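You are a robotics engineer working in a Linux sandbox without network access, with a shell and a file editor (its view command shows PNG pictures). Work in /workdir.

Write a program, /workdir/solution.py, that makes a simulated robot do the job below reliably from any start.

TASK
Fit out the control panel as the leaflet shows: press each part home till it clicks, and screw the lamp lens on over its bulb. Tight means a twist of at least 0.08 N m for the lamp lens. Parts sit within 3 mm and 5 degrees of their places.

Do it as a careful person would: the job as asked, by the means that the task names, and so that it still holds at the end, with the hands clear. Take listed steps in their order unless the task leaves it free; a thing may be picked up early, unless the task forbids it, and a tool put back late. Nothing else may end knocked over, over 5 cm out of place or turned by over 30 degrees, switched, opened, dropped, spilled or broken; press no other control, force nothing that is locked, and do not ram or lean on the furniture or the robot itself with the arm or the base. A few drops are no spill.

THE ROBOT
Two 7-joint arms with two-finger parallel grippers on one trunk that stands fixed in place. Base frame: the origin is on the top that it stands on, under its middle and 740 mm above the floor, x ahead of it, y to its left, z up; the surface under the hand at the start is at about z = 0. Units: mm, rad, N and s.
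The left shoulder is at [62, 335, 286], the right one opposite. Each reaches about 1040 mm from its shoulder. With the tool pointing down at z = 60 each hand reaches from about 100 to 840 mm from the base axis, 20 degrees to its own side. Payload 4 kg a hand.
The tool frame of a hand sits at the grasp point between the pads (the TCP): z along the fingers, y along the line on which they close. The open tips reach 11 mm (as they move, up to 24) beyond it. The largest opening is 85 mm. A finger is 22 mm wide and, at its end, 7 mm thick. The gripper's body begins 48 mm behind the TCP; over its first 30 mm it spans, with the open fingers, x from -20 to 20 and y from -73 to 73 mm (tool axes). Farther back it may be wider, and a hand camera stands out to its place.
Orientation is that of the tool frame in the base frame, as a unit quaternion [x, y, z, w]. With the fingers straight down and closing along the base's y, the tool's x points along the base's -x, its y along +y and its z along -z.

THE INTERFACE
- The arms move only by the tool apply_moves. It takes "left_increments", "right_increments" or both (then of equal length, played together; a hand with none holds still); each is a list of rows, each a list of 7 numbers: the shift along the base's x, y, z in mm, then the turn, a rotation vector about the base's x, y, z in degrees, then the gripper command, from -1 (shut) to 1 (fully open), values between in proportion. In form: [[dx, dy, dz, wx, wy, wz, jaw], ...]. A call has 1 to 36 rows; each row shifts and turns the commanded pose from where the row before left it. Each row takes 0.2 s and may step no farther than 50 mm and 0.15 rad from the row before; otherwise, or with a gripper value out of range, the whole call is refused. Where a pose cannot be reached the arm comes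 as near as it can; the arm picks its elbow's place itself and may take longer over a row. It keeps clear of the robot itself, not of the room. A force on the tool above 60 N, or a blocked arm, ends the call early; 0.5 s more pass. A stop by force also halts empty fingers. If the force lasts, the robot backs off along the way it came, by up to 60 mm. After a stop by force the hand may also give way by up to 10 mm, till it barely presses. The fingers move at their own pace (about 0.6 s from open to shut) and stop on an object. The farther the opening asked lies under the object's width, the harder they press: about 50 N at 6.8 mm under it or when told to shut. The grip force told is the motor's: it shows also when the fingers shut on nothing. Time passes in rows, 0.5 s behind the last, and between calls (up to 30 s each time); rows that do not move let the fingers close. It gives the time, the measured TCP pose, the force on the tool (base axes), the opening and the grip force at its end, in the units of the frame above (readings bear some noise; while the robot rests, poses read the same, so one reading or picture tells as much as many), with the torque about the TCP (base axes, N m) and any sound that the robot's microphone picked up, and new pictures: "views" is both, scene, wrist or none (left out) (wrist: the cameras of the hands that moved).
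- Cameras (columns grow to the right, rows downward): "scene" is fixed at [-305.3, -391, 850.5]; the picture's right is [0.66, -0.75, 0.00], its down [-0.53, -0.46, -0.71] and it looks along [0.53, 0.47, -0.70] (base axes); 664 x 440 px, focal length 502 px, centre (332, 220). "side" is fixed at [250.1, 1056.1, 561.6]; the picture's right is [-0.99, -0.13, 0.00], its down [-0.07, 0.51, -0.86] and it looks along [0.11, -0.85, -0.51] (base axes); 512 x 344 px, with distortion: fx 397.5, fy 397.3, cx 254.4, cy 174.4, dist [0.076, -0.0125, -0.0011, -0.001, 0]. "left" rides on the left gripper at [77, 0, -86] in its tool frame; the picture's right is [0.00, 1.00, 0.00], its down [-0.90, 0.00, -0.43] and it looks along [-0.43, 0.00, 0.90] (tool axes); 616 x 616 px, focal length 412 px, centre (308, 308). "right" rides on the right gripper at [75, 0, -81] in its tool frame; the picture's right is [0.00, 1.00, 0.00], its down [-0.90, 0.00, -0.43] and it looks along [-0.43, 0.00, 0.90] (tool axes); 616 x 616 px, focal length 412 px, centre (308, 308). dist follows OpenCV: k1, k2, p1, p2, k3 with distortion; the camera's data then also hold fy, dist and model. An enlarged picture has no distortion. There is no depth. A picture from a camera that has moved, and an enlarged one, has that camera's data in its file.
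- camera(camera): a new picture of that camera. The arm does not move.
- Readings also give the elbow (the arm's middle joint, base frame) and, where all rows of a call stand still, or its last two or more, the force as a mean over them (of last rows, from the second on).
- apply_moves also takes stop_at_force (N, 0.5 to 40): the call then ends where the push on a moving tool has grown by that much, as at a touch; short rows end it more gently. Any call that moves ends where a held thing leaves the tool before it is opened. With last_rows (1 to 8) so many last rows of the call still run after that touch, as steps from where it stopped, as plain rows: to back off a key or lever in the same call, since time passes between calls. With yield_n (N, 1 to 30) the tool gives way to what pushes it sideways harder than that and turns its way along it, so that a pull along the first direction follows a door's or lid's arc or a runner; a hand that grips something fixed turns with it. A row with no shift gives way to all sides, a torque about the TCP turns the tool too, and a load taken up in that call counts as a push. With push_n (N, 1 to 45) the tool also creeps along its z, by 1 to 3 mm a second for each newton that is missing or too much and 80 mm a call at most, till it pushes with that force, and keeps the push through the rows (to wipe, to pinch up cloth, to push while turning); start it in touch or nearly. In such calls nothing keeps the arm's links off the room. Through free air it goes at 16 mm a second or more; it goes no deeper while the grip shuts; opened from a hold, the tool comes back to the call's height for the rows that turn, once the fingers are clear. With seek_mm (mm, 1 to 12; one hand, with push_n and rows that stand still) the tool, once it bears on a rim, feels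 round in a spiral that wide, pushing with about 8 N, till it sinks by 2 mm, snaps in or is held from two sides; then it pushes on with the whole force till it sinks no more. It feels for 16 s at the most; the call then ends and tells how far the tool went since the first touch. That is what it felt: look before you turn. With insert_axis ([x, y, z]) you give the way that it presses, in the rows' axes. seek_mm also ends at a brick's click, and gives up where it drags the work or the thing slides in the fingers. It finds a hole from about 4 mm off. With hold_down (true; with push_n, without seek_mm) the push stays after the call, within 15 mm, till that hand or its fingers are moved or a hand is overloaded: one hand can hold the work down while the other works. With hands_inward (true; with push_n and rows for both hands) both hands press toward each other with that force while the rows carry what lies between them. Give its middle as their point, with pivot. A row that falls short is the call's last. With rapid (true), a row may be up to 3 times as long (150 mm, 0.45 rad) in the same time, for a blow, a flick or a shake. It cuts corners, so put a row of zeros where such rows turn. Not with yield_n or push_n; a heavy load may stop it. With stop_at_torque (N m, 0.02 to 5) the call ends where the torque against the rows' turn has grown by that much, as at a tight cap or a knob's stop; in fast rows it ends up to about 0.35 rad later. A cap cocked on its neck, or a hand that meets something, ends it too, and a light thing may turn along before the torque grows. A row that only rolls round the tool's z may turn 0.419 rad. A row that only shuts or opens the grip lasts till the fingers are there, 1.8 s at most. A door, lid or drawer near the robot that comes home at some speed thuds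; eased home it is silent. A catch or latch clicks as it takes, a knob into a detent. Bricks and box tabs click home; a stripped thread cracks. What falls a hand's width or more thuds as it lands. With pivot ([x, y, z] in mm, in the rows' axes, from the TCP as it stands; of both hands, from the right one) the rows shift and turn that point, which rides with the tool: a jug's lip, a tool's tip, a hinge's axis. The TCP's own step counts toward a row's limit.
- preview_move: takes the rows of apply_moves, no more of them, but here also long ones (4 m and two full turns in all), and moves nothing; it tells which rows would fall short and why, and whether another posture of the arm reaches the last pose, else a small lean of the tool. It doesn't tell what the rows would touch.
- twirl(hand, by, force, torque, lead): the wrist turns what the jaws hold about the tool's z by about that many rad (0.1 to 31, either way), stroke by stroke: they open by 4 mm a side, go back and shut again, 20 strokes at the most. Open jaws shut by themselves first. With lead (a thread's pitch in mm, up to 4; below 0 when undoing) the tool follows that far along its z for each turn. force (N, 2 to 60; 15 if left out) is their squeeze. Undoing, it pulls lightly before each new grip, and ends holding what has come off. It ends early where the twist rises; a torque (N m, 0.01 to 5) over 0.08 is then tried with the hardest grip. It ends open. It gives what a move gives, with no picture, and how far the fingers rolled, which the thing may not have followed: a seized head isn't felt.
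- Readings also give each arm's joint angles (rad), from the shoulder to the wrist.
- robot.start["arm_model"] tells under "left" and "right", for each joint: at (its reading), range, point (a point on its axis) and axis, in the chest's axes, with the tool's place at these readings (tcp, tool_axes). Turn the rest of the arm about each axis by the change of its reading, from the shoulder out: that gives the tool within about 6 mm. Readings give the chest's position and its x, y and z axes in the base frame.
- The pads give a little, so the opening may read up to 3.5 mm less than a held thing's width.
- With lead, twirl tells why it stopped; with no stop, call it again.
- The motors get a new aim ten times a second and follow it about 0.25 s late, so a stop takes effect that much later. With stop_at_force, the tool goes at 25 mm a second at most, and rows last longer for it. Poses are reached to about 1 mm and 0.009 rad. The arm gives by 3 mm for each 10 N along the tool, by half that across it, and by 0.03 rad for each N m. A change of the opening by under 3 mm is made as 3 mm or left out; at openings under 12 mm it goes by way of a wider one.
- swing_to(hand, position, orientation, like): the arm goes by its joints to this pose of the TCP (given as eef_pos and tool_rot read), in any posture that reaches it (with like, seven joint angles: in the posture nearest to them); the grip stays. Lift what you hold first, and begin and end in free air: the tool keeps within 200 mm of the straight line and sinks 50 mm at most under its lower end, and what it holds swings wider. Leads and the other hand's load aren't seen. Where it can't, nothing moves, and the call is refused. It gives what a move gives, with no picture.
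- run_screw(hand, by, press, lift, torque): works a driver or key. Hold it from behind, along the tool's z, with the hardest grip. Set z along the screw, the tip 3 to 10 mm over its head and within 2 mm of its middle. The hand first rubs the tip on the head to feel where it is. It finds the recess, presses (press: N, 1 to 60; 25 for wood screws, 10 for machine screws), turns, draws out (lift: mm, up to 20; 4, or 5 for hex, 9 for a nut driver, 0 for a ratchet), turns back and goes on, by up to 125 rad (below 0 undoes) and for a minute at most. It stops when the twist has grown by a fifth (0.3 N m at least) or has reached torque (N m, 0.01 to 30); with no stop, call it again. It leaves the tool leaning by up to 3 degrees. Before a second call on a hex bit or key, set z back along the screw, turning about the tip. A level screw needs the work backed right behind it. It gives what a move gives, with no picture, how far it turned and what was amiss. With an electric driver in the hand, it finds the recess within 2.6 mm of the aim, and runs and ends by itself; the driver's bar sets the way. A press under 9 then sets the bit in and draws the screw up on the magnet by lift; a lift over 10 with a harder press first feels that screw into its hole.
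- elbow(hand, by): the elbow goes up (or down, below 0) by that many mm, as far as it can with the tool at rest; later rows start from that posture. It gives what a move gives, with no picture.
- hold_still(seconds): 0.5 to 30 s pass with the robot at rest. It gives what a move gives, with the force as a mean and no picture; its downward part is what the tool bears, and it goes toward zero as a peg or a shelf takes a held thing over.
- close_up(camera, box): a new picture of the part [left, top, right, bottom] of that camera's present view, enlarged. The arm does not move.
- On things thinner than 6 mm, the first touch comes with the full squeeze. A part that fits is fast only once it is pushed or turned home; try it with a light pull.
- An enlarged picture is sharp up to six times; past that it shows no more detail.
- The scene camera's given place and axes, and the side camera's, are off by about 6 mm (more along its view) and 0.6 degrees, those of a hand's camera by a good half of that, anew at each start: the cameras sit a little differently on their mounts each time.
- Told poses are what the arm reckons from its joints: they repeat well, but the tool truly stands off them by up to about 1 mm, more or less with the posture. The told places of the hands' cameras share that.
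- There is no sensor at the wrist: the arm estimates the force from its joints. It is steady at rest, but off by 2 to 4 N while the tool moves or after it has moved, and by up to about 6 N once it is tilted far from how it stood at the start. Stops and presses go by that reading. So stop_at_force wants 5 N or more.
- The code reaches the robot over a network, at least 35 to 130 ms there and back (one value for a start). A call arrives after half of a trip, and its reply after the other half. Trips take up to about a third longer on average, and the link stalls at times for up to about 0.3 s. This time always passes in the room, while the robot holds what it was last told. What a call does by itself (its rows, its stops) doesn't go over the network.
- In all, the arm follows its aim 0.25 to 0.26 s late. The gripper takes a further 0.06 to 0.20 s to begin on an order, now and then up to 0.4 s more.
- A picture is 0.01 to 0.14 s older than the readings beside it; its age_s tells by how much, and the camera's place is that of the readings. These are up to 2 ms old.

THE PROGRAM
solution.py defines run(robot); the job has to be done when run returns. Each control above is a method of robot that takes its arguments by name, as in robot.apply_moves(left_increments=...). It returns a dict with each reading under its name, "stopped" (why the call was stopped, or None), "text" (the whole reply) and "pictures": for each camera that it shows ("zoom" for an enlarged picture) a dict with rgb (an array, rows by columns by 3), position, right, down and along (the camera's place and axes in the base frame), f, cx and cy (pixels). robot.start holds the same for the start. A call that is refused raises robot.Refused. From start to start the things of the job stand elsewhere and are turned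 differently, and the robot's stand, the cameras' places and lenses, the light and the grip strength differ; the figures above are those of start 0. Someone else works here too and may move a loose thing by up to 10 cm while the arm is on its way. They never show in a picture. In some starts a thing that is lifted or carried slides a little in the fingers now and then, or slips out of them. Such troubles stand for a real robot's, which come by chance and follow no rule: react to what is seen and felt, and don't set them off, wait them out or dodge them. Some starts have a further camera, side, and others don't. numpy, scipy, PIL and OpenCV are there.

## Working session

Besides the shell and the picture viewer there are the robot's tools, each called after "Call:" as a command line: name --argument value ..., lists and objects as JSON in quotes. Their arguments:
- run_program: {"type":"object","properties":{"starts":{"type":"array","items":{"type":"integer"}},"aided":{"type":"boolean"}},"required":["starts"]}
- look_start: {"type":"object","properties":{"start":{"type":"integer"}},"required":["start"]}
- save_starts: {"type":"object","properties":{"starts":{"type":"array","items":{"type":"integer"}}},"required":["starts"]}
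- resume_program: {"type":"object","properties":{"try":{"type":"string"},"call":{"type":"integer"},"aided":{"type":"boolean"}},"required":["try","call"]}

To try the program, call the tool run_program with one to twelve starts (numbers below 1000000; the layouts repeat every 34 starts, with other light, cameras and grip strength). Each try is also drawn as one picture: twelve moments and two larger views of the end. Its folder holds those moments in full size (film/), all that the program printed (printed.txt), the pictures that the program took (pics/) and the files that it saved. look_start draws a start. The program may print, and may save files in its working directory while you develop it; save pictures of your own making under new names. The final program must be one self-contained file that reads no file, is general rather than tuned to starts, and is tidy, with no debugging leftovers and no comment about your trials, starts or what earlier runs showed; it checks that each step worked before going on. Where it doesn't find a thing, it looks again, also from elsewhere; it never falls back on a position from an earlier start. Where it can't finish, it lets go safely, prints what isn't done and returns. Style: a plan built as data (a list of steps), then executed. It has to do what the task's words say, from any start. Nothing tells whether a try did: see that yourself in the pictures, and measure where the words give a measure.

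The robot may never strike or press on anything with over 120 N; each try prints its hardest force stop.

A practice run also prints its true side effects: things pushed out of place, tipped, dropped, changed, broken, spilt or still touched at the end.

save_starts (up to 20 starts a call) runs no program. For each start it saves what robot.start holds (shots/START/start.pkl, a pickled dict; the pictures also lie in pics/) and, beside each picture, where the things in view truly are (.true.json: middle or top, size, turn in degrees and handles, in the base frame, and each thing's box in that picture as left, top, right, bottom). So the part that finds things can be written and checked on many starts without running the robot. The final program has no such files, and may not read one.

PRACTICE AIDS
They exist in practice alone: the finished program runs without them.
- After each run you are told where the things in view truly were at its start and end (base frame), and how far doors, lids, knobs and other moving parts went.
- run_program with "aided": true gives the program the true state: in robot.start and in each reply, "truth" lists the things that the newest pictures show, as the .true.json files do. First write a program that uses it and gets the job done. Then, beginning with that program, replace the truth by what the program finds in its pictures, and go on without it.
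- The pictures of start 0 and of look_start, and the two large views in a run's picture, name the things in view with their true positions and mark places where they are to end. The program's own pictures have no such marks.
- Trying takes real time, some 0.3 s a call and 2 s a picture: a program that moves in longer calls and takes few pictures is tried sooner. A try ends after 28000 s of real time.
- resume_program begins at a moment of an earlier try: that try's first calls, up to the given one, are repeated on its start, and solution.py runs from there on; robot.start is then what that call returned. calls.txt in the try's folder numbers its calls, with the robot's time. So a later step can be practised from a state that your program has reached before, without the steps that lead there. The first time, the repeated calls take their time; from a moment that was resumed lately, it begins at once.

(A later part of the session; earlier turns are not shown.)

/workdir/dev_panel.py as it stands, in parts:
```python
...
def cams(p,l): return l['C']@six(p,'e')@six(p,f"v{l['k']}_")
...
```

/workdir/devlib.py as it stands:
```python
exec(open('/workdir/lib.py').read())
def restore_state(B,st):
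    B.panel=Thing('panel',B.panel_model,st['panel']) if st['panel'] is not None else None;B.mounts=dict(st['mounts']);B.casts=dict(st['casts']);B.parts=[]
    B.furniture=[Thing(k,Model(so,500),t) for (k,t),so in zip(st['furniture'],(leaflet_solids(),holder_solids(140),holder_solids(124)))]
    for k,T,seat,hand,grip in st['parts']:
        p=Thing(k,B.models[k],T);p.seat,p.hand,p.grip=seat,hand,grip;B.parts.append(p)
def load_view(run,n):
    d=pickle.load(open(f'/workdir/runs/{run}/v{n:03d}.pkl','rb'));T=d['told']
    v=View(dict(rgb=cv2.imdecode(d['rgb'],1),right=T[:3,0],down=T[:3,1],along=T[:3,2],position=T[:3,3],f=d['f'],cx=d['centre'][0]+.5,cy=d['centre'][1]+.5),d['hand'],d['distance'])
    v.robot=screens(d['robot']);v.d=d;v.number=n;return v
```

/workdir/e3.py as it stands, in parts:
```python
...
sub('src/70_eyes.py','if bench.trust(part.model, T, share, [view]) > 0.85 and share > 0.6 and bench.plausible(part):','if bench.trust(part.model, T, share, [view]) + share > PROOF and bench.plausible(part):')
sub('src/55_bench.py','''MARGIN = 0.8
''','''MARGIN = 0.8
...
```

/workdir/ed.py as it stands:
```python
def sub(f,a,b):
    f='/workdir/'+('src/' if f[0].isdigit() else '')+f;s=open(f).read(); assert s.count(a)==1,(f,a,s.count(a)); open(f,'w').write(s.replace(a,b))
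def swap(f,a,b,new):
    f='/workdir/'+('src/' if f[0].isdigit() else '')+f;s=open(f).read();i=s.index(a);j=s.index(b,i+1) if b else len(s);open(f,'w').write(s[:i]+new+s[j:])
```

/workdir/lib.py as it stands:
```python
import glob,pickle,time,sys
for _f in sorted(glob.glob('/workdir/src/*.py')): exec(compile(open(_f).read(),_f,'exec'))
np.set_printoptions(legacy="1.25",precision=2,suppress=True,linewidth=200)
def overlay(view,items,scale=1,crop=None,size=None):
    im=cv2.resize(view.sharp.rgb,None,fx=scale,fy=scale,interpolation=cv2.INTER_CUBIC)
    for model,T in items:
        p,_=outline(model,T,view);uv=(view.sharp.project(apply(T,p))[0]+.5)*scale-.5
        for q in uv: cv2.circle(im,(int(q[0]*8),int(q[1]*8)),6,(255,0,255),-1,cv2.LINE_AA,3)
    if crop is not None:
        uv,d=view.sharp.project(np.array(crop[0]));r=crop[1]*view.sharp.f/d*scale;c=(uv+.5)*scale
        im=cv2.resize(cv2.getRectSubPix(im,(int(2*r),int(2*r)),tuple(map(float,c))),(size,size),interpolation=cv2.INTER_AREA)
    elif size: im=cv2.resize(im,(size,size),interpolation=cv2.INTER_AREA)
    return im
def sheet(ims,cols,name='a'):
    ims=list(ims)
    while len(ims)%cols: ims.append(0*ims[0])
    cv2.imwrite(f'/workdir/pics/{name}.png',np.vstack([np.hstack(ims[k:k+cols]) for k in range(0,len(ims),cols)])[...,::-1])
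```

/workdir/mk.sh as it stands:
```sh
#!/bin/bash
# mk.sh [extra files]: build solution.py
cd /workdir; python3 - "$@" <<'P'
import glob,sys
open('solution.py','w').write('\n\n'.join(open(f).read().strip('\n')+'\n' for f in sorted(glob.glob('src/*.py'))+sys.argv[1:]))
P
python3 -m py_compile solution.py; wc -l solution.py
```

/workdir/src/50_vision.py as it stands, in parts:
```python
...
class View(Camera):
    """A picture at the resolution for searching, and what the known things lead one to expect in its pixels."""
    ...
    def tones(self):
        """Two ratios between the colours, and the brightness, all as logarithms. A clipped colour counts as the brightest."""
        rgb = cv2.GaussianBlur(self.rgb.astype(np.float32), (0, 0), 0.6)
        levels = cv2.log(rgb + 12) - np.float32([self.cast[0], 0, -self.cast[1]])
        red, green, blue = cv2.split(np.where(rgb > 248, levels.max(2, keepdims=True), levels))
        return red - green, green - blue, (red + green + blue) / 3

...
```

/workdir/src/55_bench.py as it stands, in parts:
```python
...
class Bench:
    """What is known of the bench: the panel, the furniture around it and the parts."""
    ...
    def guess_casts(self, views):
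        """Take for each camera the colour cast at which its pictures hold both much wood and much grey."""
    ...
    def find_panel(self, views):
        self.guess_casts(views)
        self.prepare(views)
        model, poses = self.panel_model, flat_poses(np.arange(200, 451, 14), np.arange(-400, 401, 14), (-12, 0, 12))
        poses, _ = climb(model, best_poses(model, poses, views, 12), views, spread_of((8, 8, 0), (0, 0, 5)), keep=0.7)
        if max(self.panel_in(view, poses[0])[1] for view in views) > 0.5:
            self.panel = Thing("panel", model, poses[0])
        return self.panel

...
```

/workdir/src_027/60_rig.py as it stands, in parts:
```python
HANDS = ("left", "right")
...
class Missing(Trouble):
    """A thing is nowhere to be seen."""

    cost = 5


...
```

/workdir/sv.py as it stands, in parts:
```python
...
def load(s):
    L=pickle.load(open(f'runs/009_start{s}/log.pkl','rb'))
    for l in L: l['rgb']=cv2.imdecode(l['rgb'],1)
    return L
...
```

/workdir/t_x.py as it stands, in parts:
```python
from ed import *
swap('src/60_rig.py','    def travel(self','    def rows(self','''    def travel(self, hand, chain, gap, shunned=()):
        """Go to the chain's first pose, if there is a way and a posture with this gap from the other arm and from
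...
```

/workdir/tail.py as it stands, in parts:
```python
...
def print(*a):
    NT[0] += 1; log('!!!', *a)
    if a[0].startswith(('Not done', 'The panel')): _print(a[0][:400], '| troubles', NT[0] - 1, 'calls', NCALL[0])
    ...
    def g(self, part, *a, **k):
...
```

```bash
cd /workdir && sed -n 625,700p runs/027_start119/log.txt | cut -c1-250; grep -n "has left" -B3 runs/027_start119/log.txt | head -12 | cut -c1-250
```

```text
  inspect_held black button v[76] trust 1.17 share 0.93 moved [-0.1 -0.3 -0.1] turned 0.0 TRUTH off [-0.2 -0.2 -0.8] tilt 0/0 
  aim black button shift [ 0.  -0.  -0.3] tool [243.8 -57.9  56.4] slant 0
  [576 1128s] apply right d[-0.5  0.9 -8.3] n1 jaw0  -> [244.2 -57.3  68.3] F[-0.  1. -1.] w26.9/48  
  [577 1130s] apply right d[ -0.4  -0.6 -14.9] n8 jaw0 {'stop_at_force': 10} -> [244.  -57.7  58. ] F[-1.  0.  2.] w26.9/48 stopped in row 8 (right hand): TOUCH; the commanded pose now l 
  [578 1132s] apply right d[0. 0. 0.] n8 jaw0 {'push_n': 20} -> [244.3 -57.9  57.3] F[-1. -4. 20.] w26.9/48  [('heard', 'snap')]
  [579 1134s] apply right d[0. 0. 0.] n8 jaw0 {'push_n': 6} -> [244.3 -57.9  57.3] F[ 1. -2.  6.] w26.9/48  
  [580 1136s] apply right d[0. 0. 0.] n1 jaw37  -> [244.3 -57.9  57.2] F[-0.  0.  0.] w36.7/0  
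  [581 1137s] apply right d[ 0.  0. 15.] n3 jaw37 {'stop_at_force': 25} -> [243.6 -57.7  70.2] F[-1.  0. -0.] w36.7/0  
  [582 1138s] apply right d[ 0.7 -0.2 54.7] n2 jaw37  -> [244.6 -57.6 125.8] F[-2.  1. -0.] w36.7/0  
===== press in the red button cpu 151 call 582
 > pick_up red button [  43. -177.   14.] None
  [583 1143s] apply left d[0. 0. 0.] n1 jaw58  -> [329.  559.7 340.9] F[ 1. -1. -0.] w58.0/0  
  [584 1147s] apply right d[  85.4 -502.2  214.4] n14 jaw37  -> [ 329.2 -561.1  340. ] F[-1.  1. -0.] w36.7/0  
  [585 1153s] apply left d[-285.6 -735.8 -237.7] n23 jaw58  -> [  44.5 -175.7  104.7] F[-1.  0.  0.] w58.0/0  
  view 77 left [  43. -177.   14.]
  inspect red button v[77] trust 1.46 share 0.97 moved [-0.6 -0.1 -1.9] turned 1.2 TRUTH off [-0.9  0.3  0. ] tilt 0/0 
  [588 1156s] apply left d[-2.3 -1.1 -6.2] n2 jaw58  -> [  42.  -176.9   98.1] F[ 1. -1.  0.] w58.0/0  
  [589 1158s] apply left d[0. 0. 0.] n1 jaw56  -> [  42.3 -176.8   98.1] F[ 1. -1.  0.] w55.3/0  
  [590 1162s] apply left d[ -0.2   0.1 -69.9] n14 jaw56 {'stop_at_force': 9} -> [  41.5 -177.1   27. ] F[0. 0. 0.] w55.3/0  
  [591 1163s] apply left d[0. 0. 0.] n1 jaw0  -> [  42.2 -177.5   27.7] F[-0. -1.  0.] w39.3/48  
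  grasp red button left w40 merit 0.52 fits True slant 0 None
  [592 1165s] apply left d[ 0.  0. 15.] n3 jaw0 {'stop_at_force': 25} -> [  42.  -177.    43.1] F[ 1. -1. -1.] w39.3/48  
  [593 1166s] apply left d[ 0.2 -0.5 55.1] n2 jaw0  -> [  41.7 -177.2   98. ] F[ 0.  0. -1.] w38.4/0  
  [594 1166s] apply left d[201.7  38.3  27.8] n6 jaw0  -> [  50.  -176.2   99.5] F[ 0. -1.  1.] w0.0/37 stopped in row 1 (left hand): the held thing left the tool; the commanded pose is now the measured one 
!!! press in the red button: the red button has left the left hand
  LOSE red button [  50. -175.   84.]
  [596 1175s] apply left d[279.8 736.1 240.7] n25 jaw0  -> [330.4 559.1 339.3] F[ 1. -0. -0.] w0.0/37  
  [597 1178s] swing right   -> [ 294.5 -226.6  309.7] F[-1.  2.  0.] w36.7/0  
  [598 1180s] swing right   -> [  61.9 -174.4  236.6] F[-2.  1.  1.] w36.7/0  
  [599 1181s] apply right d[0. 0. 0.] n1 jaw85  -> [  62.  -174.3  236.6] F[-2.  1.  1.] w85.2/0  
  view 78 right None
  [602 1185s] apply right d[-6.7 10.1  0.4] n9 jaw85  -> [  55.9 -164.6  236.9] F[-2.  1.  0.] w85.2/0  
  view 79 right None
  [605 1187s] apply right d[ 2.  -1.2  0.2] n3 jaw85  -> [  57.9 -165.2  237.7] F[-1.  0.  1.] w85.2/0  
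  view 80 right None
  find_parts v78-80 3s red button [  64. -109.    7.] 1.27 MISSING [] FAINT []
 > pick_up red button [  64. -109.    7.] None
  [608 1199s] apply right d[0. 0. 0.] n1 jaw58  -> [  58.  -165.7  237.2] F[-2. -0.  1.] w58.5/0  
  [609 1203s] swing right   -> [ -53.9 -133.    92.1] F[-1. -0.  1.] w58.5/0  
  view 81 right [  64. -109.    7.]
  inspect red button v[81] trust 1.16 share 0.88 moved [-0.4 -1.6  4.3] turned 0.7  
  REFUSED swing_to right [ 2.29  1.   -0.64  1.98  0.76  1.54  2.89] swing_to was refused: it found no way there; nothing moved
  [612 1211s] apply right d[ 1.2  5.4 -0.2] n1 jaw58  -> [ -52.8 -127.    92. ] F[-2. -0.  1.] w58.5/0  
  [613 1212s] apply right d[0. 0. 0.] n1 jaw56  -> [ -52.7 -126.8   91.7] F[-2. -0.  1.] w55.3/0  
  [614 1218s] apply right d[105.1  14.9 -66.7] n26 jaw56 {'stop_at_force': 9} -> [  51.2 -111.5   24.3] F[-2.  1.  0.] w55.3/0  
  [615 1220s] apply right d[0. 0. 0.] n1 jaw0  -> [  51.2 -111.5   24.2] F[-2.  1.  0.] w40.0/47  
  grasp red button right w40 merit 0.46 fits False slant 58 None
  [616 1221s] apply right d[-12.6  -1.9   8. ] n3 jaw0 {'stop_at_force': 25} -> [  38.  -113.7   33.1] F[-0.  1.  0.] w40.0/48  
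  [617 1222s] apply right d[-91.5 -13.3  57.8] n3 jaw0  -> [ -52.8 -126.6   90.3] F[-4. -1.  1.] w40.0/48  
 > pass_over red button [ -40. -125.   78.] right
  [618 1225s] apply left d[-0.3  1.5  0.7] n1 jaw0  -> [330.5 560.1 340.3] F[-0.  1.  0.] w0.0/37  
  [619 1230s] apply left d[  89.5 -180.1   79.7] n6 jaw0  -> [418.8 380.8 419.7] F[ 0. -0.  0.] w0.0/37  
!!! press in the red button: the right hand finds no way to [ 400. -225.  115.]
 > pass_over red button [ -41. -125.   78.] right
  [621 1238s] apply left d[-89.6 178.7 -79.6] n6 jaw0  -> [330.4 558.8 340.7] F[ 0. -0.  0.] w0.0/37  
  [622 1242s] apply left d[  89.6 -178.8   79.3] n6 jaw0  -> [419.2 381.1 419.5] F[ 0. -0.  0.] w0.0/37  
!!! press in the red button: the right hand finds no way to [ 260. -300.  115.]
 > pass_over red button [ -41. -125.   78.] right
  [624 1251s] apply left d[-89.3 179.1 -79.4] n6 jaw0  -> [330.8 559.2 339.8] F[1. 0. 0.] w0.0/37  
  [625 1255s] apply left d[  89.2 -179.2   80.2] n6 jaw0  -> [418.9 380.9 420.5] F[ 0. -2. -0.] w0.0/37  
!!! press in the red button: the right hand finds no way to [ 260. -225.  115.]
 > put_down red button [ -41. -125.   78.] right
  [627 1262s] apply left d[-88.9 179.1 -80.6] n6 jaw0  -> [330.5 558.8 339.8] F[ 0. -2.  1.] w0.0/37  
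  [628 1265s] swing right   -> [-251.4 -245.7  278. ] F[ 0.  2. -0.] w40.0/47  
  [629 1270s] swing right   -> [ 55.3 -82.7 169.8] F[-1.  0. -0.] w40.0/48  
  [630 1274s] swing right   -> [199.6 -79.8 166.2] F[-1. -0.  0.] w0.0/38 stopped (right hand): the held thing left the tool; the commanded pose is now the measured one [('heard', 'thud')]
!!! press in the red button: the red button has left the right hand
  [631 1276s] hold_ right  {'seconds': 2} -> [199.2 -79.5 166.2] F[-1.  0.  0.] w0.0/38  [('heard', 'thud, thud')]
  LOSE red button [198. -85. 150.]
  [632 1279s] apply right d[10.6 -4.2 70.8] n11 jaw0  -> [209.9 -84.  236.8] F[-2.  0.  0.] w0.0/38  
  [633 1280s] apply right d[0. 0. 0.] n1 jaw85  -> [209.6 -84.2 236.7] F[-2.  0.  1.] w85.2/0  
  view 82 right None
  [636 1284s] apply right d[ -4.9 -10.7   0.3] n9 jaw85  -> [206.  -94.7 237.1] F[-1.  1.  1.] w85.2/0  
  view 83 right None
  [639 1286s] apply right d[1.4 1.8 0.5] n2 jaw85  -> [206.9 -93.3 237.3] F[-2.  0.  0.] w85.2/0  
  view 84 right None
236-  grasp fuse left w54 merit 0.65 fits False slant 10 None
237-  [230 448s] apply left d[ 2.5  1.  14.8] n3 jaw0 {'stop_at_force': 25} -> [415.6 368.   39.2] F[-0. -0. -1.] w54.1/48  
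238-  [231 449s] apply left d[ 9.5  3.4 53.8] n2 jaw0  -> [425.  371.4  93.2] F[-1. -0.  0.] w26.0/3 stopped in row 2 (left hand): the held thing left the tool; the commanded pose is now the measured one 
239:!!! press in fuse 3 of 3: the fuse has left the left hand
--
299-  grasp timer right w44 merit 0.96 fits False slant 1 None
300-  [287 541s] apply right d[ 0.1 -0.3 15. ] n3 jaw0 {'stop_at_force': 25} -> [ 468.  -459.4   49. ] F[ 0.  0. -1.] w44.0/47  
301-  [288 542s] apply right d[ 0.6 -1.8 55.4] n2 jaw0  -> [ 468.1 -462.   104.8] F[-3.  1.  1.] w23.6/2 stopped in row 2 (right hand): the held thing left the tool; the commanded pose is now the measured one 
302:!!! press in the timer: the timer has left the right hand
--
646-  [592 1165s] apply left d[ 0.  0. 15.] n3 jaw0 {'stop_at_force': 25} -> [  42.  -177.    43.1] F[ 1. -1. -1.] w39.3/48  
647-  [593 1166s] apply left d[ 0.2 -0.5 55.1] n2 jaw0  -> [  41.7 -177.2   98. ] F[ 0.  0. -1.] w38.4/0  
```

```bash
cd /workdir && cat > /tmp/e.py <<'E'
from ed import *
sub('55_bench.py','''        self.guess_casts(views)
''','''        self.panel = None
        self.guess_casts(views)
''')
sub('60_rig.py','    cost = 5\n','    cost = 6\n')
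E
PYTHONPATH=. python3 /tmp/e.py
```

```text
(no output)
```

Call:
save_starts --starts '[1000,1001,1002,1003,1004,1005,1006,1007,1008,1009,1010,1011,1012,1013,1014,1015,1016,1017,1018,1019]'

```text
shots/1000: start.pkl, pics/000_scene.true.json, pics/000_right.true.json, pics/000_left.true.json, pics/000_side.true.json
shots/1001: start.pkl, pics/000_scene.true.json, pics/000_right.true.json, pics/000_left.true.json, pics/000_side.true.json
shots/1002: start.pkl, pics/000_scene.true.json, pics/000_right.true.json, pics/000_left.true.json, pics/000_side.true.json
shots/1003: start.pkl, pics/000_scene.true.json, pics/000_right.true.json, pics/000_left.true.json, pics/000_side.true.json
shots/1004: start.pkl, pics/000_scene.true.json, pics/000_right.true.json, pics/000_left.true.json, pics/000_side.true.json
shots/1005: start.pkl, pics/000_scene.true.json, pics/000_right.true.json, pics/000_left.true.json, pics/000_side.true.json
shots/1006: start.pkl, pics/000_scene.true.json, pics/000_right.true.json, pics/000_left.true.json, pics/000_side.true.json
shots/1007: start.pkl, pics/000_scene.true.json, pics/000_right.true.json, pics/000_left.true.json, pics/000_side.true.json
shots/1008: start.pkl, pics/000_scene.true.json, pics/000_right.true.json, pics/000_left.true.json, pics/000_side.true.json
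shots/1009: start.pkl, pics/000_scene.true.json, pics/000_right.true.json, pics/000_left.true.json, pics/000_side.true.json
shots/1010: start.pkl, pics/000_scene.true.json, pics/000_right.true.json, pics/000_left.true.json, pics/000_side.true.json
shots/1011: start.pkl, pics/000_scene.true.json, pics/000_right.true.json, pics/000_left.true.json, pics/000_side.true.json
shots/1012: start.pkl, pics/000_scene.true.json, pics/000_right.true.json, pics/000_left.true.json, pics/000_side.true.json
shots/1013: start.pkl, pics/000_scene.true.json, pics/000_right.true.json, pics/000_left.true.json, pics/000_side.true.json
shots/1014: start.pkl, pics/000_scene.true.json, pics/000_right.true.json, pics/000_left.true.json, pics/000_side.true.json
shots/1015: start.pkl, pics/000_scene.true.json, pics/000_right.true.json, pics/000_left.true.json, pics/000_side.true.json
shots/1016: start.pkl, pics/000_scene.true.json, pics/000_right.true.json, pics/000_left.true.json, pics/000_side.true.json
shots/1017: start.pkl, pics/000_scene.true.json, pics/000_right.true.json, pics/000_left.true.json, pics/000_side.true.json
shots/1018: start.pkl, pics/000_scene.true.json, pics/000_right.true.json, pics/000_left.true.json, pics/000_side.true.json
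shots/1019: start.pkl, pics/000_scene.true.json, pics/000_right.true.json, pics/000_left.true.json, pics/000_side.true.json
```

Call:
save_starts --starts '[1020,1021,1022,1023,1024,1025,1026,1027,1028,1029,1030,1031,1032,1033,1034,1035,1036,1037,1038,1039]'

```text
shots/1020: start.pkl, pics/000_scene.true.json, pics/000_right.true.json, pics/000_left.true.json, pics/000_side.true.json
shots/1021: start.pkl, pics/000_scene.true.json, pics/000_right.true.json, pics/000_left.true.json, pics/000_side.true.json
shots/1022: start.pkl, pics/000_scene.true.json, pics/000_right.true.json, pics/000_left.true.json, pics/000_side.true.json
shots/1023: start.pkl, pics/000_scene.true.json, pics/000_right.true.json, pics/000_left.true.json, pics/000_side.true.json
shots/1024: start.pkl, pics/000_scene.true.json, pics/000_right.true.json, pics/000_left.true.json, pics/000_side.true.json
shots/1025: start.pkl, pics/000_scene.true.json, pics/000_right.true.json, pics/000_left.true.json, pics/000_side.true.json
shots/1026: start.pkl, pics/000_scene.true.json, pics/000_right.true.json, pics/000_left.true.json, pics/000_side.true.json
shots/1027: start.pkl, pics/000_scene.true.json, pics/000_right.true.json, pics/000_left.true.json, pics/000_side.true.json
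shots/1028: start.pkl, pics/000_scene.true.json, pics/000_right.true.json, pics/000_left.true.json, pics/000_side.true.json
shots/1029: start.pkl, pics/000_scene.true.json, pics/000_right.true.json, pics/000_left.true.json, pics/000_side.true.json
shots/1030: start.pkl, pics/000_scene.true.json, pics/000_right.true.json, pics/000_left.true.json, pics/000_side.true.json
shots/1031: start.pkl, pics/000_scene.true.json, pics/000_right.true.json, pics/000_left.true.json, pics/000_side.true.json
shots/1032: start.pkl, pics/000_scene.true.json, pics/000_right.true.json, pics/000_left.true.json, pics/000_side.true.json
shots/1033: start.pkl, pics/000_scene.true.json, pics/000_right.true.json, pics/000_left.true.json, pics/000_side.true.json
shots/1034: start.pkl, pics/000_scene.true.json, pics/000_right.true.json, pics/000_left.true.json, pics/000_side.true.json
shots/1035: start.pkl, pics/000_scene.true.json, pics/000_right.true.json, pics/000_left.true.json, pics/000_side.true.json
shots/1036: start.pkl, pics/000_scene.true.json, pics/000_right.true.json, pics/000_left.true.json, pics/000_side.true.json
shots/1037: start.pkl, pics/000_scene.true.json, pics/000_right.true.json, pics/000_left.true.json, pics/000_side.true.json
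shots/1038: start.pkl, pics/000_scene.true.json, pics/000_right.true.json, pics/000_left.true.json, pics/000_side.true.json
shots/1039: start.pkl, pics/000_scene.true.json, pics/000_right.true.json, pics/000_left.true.json, pics/000_side.true.json
```

Call:
save_starts --starts '[1040,1041,1042,1043,1044,1045,1046,1047,1048,1049,1050,1051,1052,1053,1054,1055,1056,1057,1058,1059]'

```text
shots/1040: start.pkl, pics/000_scene.true.json, pics/000_right.true.json, pics/000_left.true.json, pics/000_side.true.json
shots/1041: start.pkl, pics/000_scene.true.json, pics/000_right.true.json, pics/000_left.true.json, pics/000_side.true.json
shots/1042: start.pkl, pics/000_scene.true.json, pics/000_right.true.json, pics/000_left.true.json, pics/000_side.true.json
shots/1043: start.pkl, pics/000_scene.true.json, pics/000_right.true.json, pics/000_left.true.json, pics/000_side.true.json
shots/1044: start.pkl, pics/000_scene.true.json, pics/000_right.true.json, pics/000_left.true.json, pics/000_side.true.json
shots/1045: start.pkl, pics/000_scene.true.json, pics/000_right.true.json, pics/000_left.true.json, pics/000_side.true.json
shots/1046: start.pkl, pics/000_scene.true.json, pics/000_right.true.json, pics/000_left.true.json, pics/000_side.true.json
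shots/1047: start.pkl, pics/000_scene.true.json, pics/000_right.true.json, pics/000_left.true.json, pics/000_side.true.json
shots/1048: start.pkl, pics/000_scene.true.json, pics/000_right.true.json, pics/000_left.true.json, pics/000_side.true.json
shots/1049: start.pkl, pics/000_scene.true.json, pics/000_right.true.json, pics/000_left.true.json, pics/000_side.true.json
shots/1050: start.pkl, pics/000_scene.true.json, pics/000_right.true.json, pics/000_left.true.json, pics/000_side.true.json
shots/1051: start.pkl, pics/000_scene.true.json, pics/000_right.true.json, pics/000_left.true.json, pics/000_side.true.json
shots/1052: start.pkl, pics/000_scene.true.json, pics/000_right.true.json, pics/000_left.true.json, pics/000_side.true.json
shots/1053: start.pkl, pics/000_scene.true.json, pics/000_right.true.json, pics/000_left.true.json, pics/000_side.true.json
shots/1054: start.pkl, pics/000_scene.true.json, pics/000_right.true.json, pics/000_left.true.json, pics/000_side.true.json
shots/1055: start.pkl, pics/000_scene.true.json, pics/000_right.true.json, pics/000_left.true.json, pics/000_side.true.json
shots/1056: start.pkl, pics/000_scene.true.json, pics/000_right.true.json, pics/000_left.true.json, pics/000_side.true.json
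shots/1057: start.pkl, pics/000_scene.true.json, pics/000_right.true.json, pics/000_left.true.json, pics/000_side.true.json
shots/1058: start.pkl, pics/000_scene.true.json, pics/000_right.true.json, pics/000_left.true.json, pics/000_side.true.json
shots/1059: start.pkl, pics/000_scene.true.json, pics/000_right.true.json, pics/000_left.true.json, pics/000_side.true.json
```

Call:
save_starts --starts '[1060,1061,1062,1063,1064,1065,1066,1067,1068,1069,1070,1071,1072,1073,1074,1075,1076,1077,1078,1079]'

```text
shots/1060: start.pkl, pics/000_scene.true.json, pics/000_right.true.json, pics/000_left.true.json, pics/000_side.true.json
shots/1061: start.pkl, pics/000_scene.true.json, pics/000_right.true.json, pics/000_left.true.json, pics/000_side.true.json
shots/1062: start.pkl, pics/000_scene.true.json, pics/000_right.true.json, pics/000_left.true.json, pics/000_side.true.json
shots/1063: start.pkl, pics/000_scene.true.json, pics/000_right.true.json, pics/000_left.true.json, pics/000_side.true.json
shots/1064: start.pkl, pics/000_scene.true.json, pics/000_right.true.json, pics/000_left.true.json, pics/000_side.true.json
shots/1065: start.pkl, pics/000_scene.true.json, pics/000_right.true.json, pics/000_left.true.json, pics/000_side.true.json
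shots/1066: start.pkl, pics/000_scene.true.json, pics/000_right.true.json, pics/000_left.true.json, pics/000_side.true.json
shots/1067: start.pkl, pics/000_scene.true.json, pics/000_right.true.json, pics/000_left.true.json, pics/000_side.true.json
shots/1068: start.pkl, pics/000_scene.true.json, pics/000_right.true.json, pics/000_left.true.json, pics/000_side.true.json
shots/1069: start.pkl, pics/000_scene.true.json, pics/000_right.true.json, pics/000_left.true.json, pics/000_side.true.json
shots/1070: start.pkl, pics/000_scene.true.json, pics/000_right.true.json, pics/000_left.true.json, pics/000_side.true.json
shots/1071: start.pkl, pics/000_scene.true.json, pics/000_right.true.json, pics/000_left.true.json, pics/000_side.true.json
shots/1072: start.pkl, pics/000_scene.true.json, pics/000_right.true.json, pics/000_left.true.json, pics/000_side.true.json
shots/1073: start.pkl, pics/000_scene.true.json, pics/000_right.true.json, pics/000_left.true.json, pics/000_side.true.json
shots/1074: start.pkl, pics/000_scene.true.json, pics/000_right.true.json, pics/000_left.true.json, pics/000_side.true.json
shots/1075: start.pkl, pics/000_scene.true.json, pics/000_right.true.json, pics/000_left.true.json, pics/000_side.true.json
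shots/1076: start.pkl, pics/000_scene.true.json, pics/000_right.true.json, pics/000_left.true.json, pics/000_side.true.json
shots/1077: start.pkl, pics/000_scene.true.json, pics/000_right.true.json, pics/000_left.true.json, pics/000_side.true.json
shots/1078: start.pkl, pics/000_scene.true.json, pics/000_right.true.json, pics/000_left.true.json, pics/000_side.true.json
shots/1079: start.pkl, pics/000_scene.true.json, pics/000_right.true.json, pics/000_left.true.json, pics/000_side.true.json
```

Call:
save_starts --starts '[1080,1081,1082,1083,1084,1085,1086,1087,1088,1089,1090,1091,1092,1093,1094,1095,1096,1097,1098,1099]'

```text
shots/1080: start.pkl, pics/000_scene.true.json, pics/000_right.true.json, pics/000_left.true.json, pics/000_side.true.json
shots/1081: start.pkl, pics/000_scene.true.json, pics/000_right.true.json, pics/000_left.true.json, pics/000_side.true.json
shots/1082: start.pkl, pics/000_scene.true.json, pics/000_right.true.json, pics/000_left.true.json, pics/000_side.true.json
shots/1083: start.pkl, pics/000_scene.true.json, pics/000_right.true.json, pics/000_left.true.json, pics/000_side.true.json
shots/1084: start.pkl, pics/000_scene.true.json, pics/000_right.true.json, pics/000_left.true.json, pics/000_side.true.json
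shots/1085: start.pkl, pics/000_scene.true.json, pics/000_right.true.json, pics/000_left.true.json, pics/000_side.true.json
shots/1086: start.pkl, pics/000_scene.true.json, pics/000_right.true.json, pics/000_left.true.json, pics/000_side.true.json
shots/1087: start.pkl, pics/000_scene.true.json, pics/000_right.true.json, pics/000_left.true.json, pics/000_side.true.json
shots/1088: start.pkl, pics/000_scene.true.json, pics/000_right.true.json, pics/000_left.true.json, pics/000_side.true.json
shots/1089: start.pkl, pics/000_scene.true.json, pics/000_right.true.json, pics/000_left.true.json, pics/000_side.true.json
shots/1090: start.pkl, pics/000_scene.true.json, pics/000_right.true.json, pics/000_left.true.json, pics/000_side.true.json
shots/1091: start.pkl, pics/000_scene.true.json, pics/000_right.true.json, pics/000_left.true.json, pics/000_side.true.json
shots/1092: start.pkl, pics/000_scene.true.json, pics/000_right.true.json, pics/000_left.true.json, pics/000_side.true.json
shots/1093: start.pkl, pics/000_scene.true.json, pics/000_right.true.json, pics/000_left.true.json, pics/000_side.true.json
shots/1094: start.pkl, pics/000_scene.true.json, pics/000_right.true.json, pics/000_left.true.json, pics/000_side.true.json
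shots/1095: start.pkl, pics/000_scene.true.json, pics/000_right.true.json, pics/000_left.true.json, pics/000_side.true.json
shots/1096: start.pkl, pics/000_scene.true.json, pics/000_right.true.json, pics/000_left.true.json, pics/000_side.true.json
shots/1097: start.pkl, pics/000_scene.true.json, pics/000_right.true.json, pics/000_left.true.json, pics/000_side.true.json
shots/1098: start.pkl, pics/000_scene.true.json, pics/000_right.true.json, pics/000_left.true.json, pics/000_side.true.json
shots/1099: start.pkl, pics/000_scene.true.json, pics/000_right.true.json, pics/000_left.true.json, pics/000_side.true.json
```

```bash
cd /workdir && cat > t_cams.py <<'E'
exec(open('/workdir/devlib.py').read())
import os
B=Bench();R=[]
fs=[(int(f.split('/')[-2]),f) for f in glob.glob('/workdir/shots/*/start.pkl')]+[(int(f.split('/')[-2].split('start')[1]),f) for f in glob.glob('/workdir/runs/02[5-7]*/start.pkl')]
for s,f in sorted(fs):
    st=pickle.load(open(f,'rb'))
    for h in HANDS:
        v=View(st['pictures'][h],h,480); B.casts[h]=np.zeros(2); B.guess_casts([v]); v.cast=B.casts[h]
        a,b,l=v.tones(); wood=(np.hypot(a-.21,b-.25)<.06); g=v.rgb.astype(np.float32).mean(2)
        lap=cv2.filter2D(g,-1,np.array([[1,-2,1],[-2,4,-2],[1,-2,1]],np.float32))/6
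        g0=cv2.GaussianBlur(g,(0,0),.5);g1=cv2.GaussianBlur(g,(0,0),2);m=lambda g:np.hypot(cv2.Sobel(g,-1,1,0),cv2.Sobel(g,-1,0,1))
        R.append((s,h[0],*B.casts[h],np.median(g[wood]),1.48*np.median(np.abs(lap[wood])),np.percentile(m(g0),99.5)/np.percentile(m(g1),99.5),(v.rgb.max(2)>250).mean(),v.f,cv2.resize(v.rgb,(300,300),interpolation=cv2.INTER_AREA)))
pickle.dump(R,open('/tmp/cams.pkl','wb'))
for k,n in zip(range(2,9),'a b bright noise sharp clip f'.split()):
    o=sorted(R,key=lambda r:r[k]);print(n,'med %.2f'%o[len(o)//2][k],'LOW',' '.join(f'{r[0]}{r[1]}:{r[k]:.2f}' for r in o[:7]),'HIGH',' '.join(f'{r[0]}{r[1]}:{r[k]:.2f}' for r in o[-7:]))
E
python3 t_cams.py
```

```text
a med 0.00 LOW 1r:-0.13 1095r:-0.09 1028r:-0.08 1062l:-0.07 102r:-0.06 111r:-0.06 112l:-0.06 HIGH 1048l:0.05 1030r:0.06 1046r:0.06 3l:0.07 9r:0.07 1058l:0.08 121l:0.13
b med 0.04 LOW 105r:-0.04 1r:-0.03 1022l:-0.01 1024l:-0.01 1049l:-0.01 1080l:-0.01 1095r:-0.01 HIGH 10r:0.09 20l:0.09 116r:0.09 108r:0.10 1030r:0.10 1058l:0.10 121l:0.12
bright med 105.67 LOW 1077l:66.00 1075r:67.00 115l:72.00 1017l:73.00 106l:74.67 1002l:74.67 1092l:75.00 HIGH 1086r:138.33 1044r:140.67 1093r:144.00 1095r:144.33 1000r:146.00 1050r:150.67 24r:151.00
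noise med 0.66 LOW 2r:0.33 1027r:0.33 1011l:0.33 1023r:0.33 15r:0.33 20r:0.33 24l:0.33 HIGH 1082l:1.07 109l:1.07 1064r:1.07 1070l:1.07 1044r:1.07 1075l:1.15 1026l:1.15
sharp med 2.37 LOW 1027r:1.84 16r:1.84 34l:1.84 1007l:1.86 1010r:1.87 1057l:1.87 2l:1.88 HIGH 1089r:2.93 1071r:2.93 1058l:2.94 1058r:2.96 1072r:2.99 1047r:3.00 25r:3.01
clip med 0.01 LOW 9l:0.00 10r:0.00 16l:0.00 19r:0.00 21l:0.00 112r:0.00 113l:0.00 HIGH 1054l:0.09 1045l:0.12 1093r:0.13 1014r:0.15 1041l:0.15 24r:0.16 1050r:0.27
f med 412.50 LOW 0l:412.50 0r:412.50 1l:412.50 1r:412.50 2l:412.50 2r:412.50 3l:412.50 HIGH 1096r:412.50 1097l:412.50 1097r:412.50 1098l:412.50 1098r:412.50 1099l:412.50 1099r:412.50
```

```bash
cd /workdir && ./mk.sh tail.py && timeout 500 python3 dry.py 25 runs/021_start25/ck/77.pkl 2>&1 | tail -3
```

```text
2641 solution.py
The panel is fitted out. | troubles 0 calls 419
25 sim 712 calls 419 cpu 52
```

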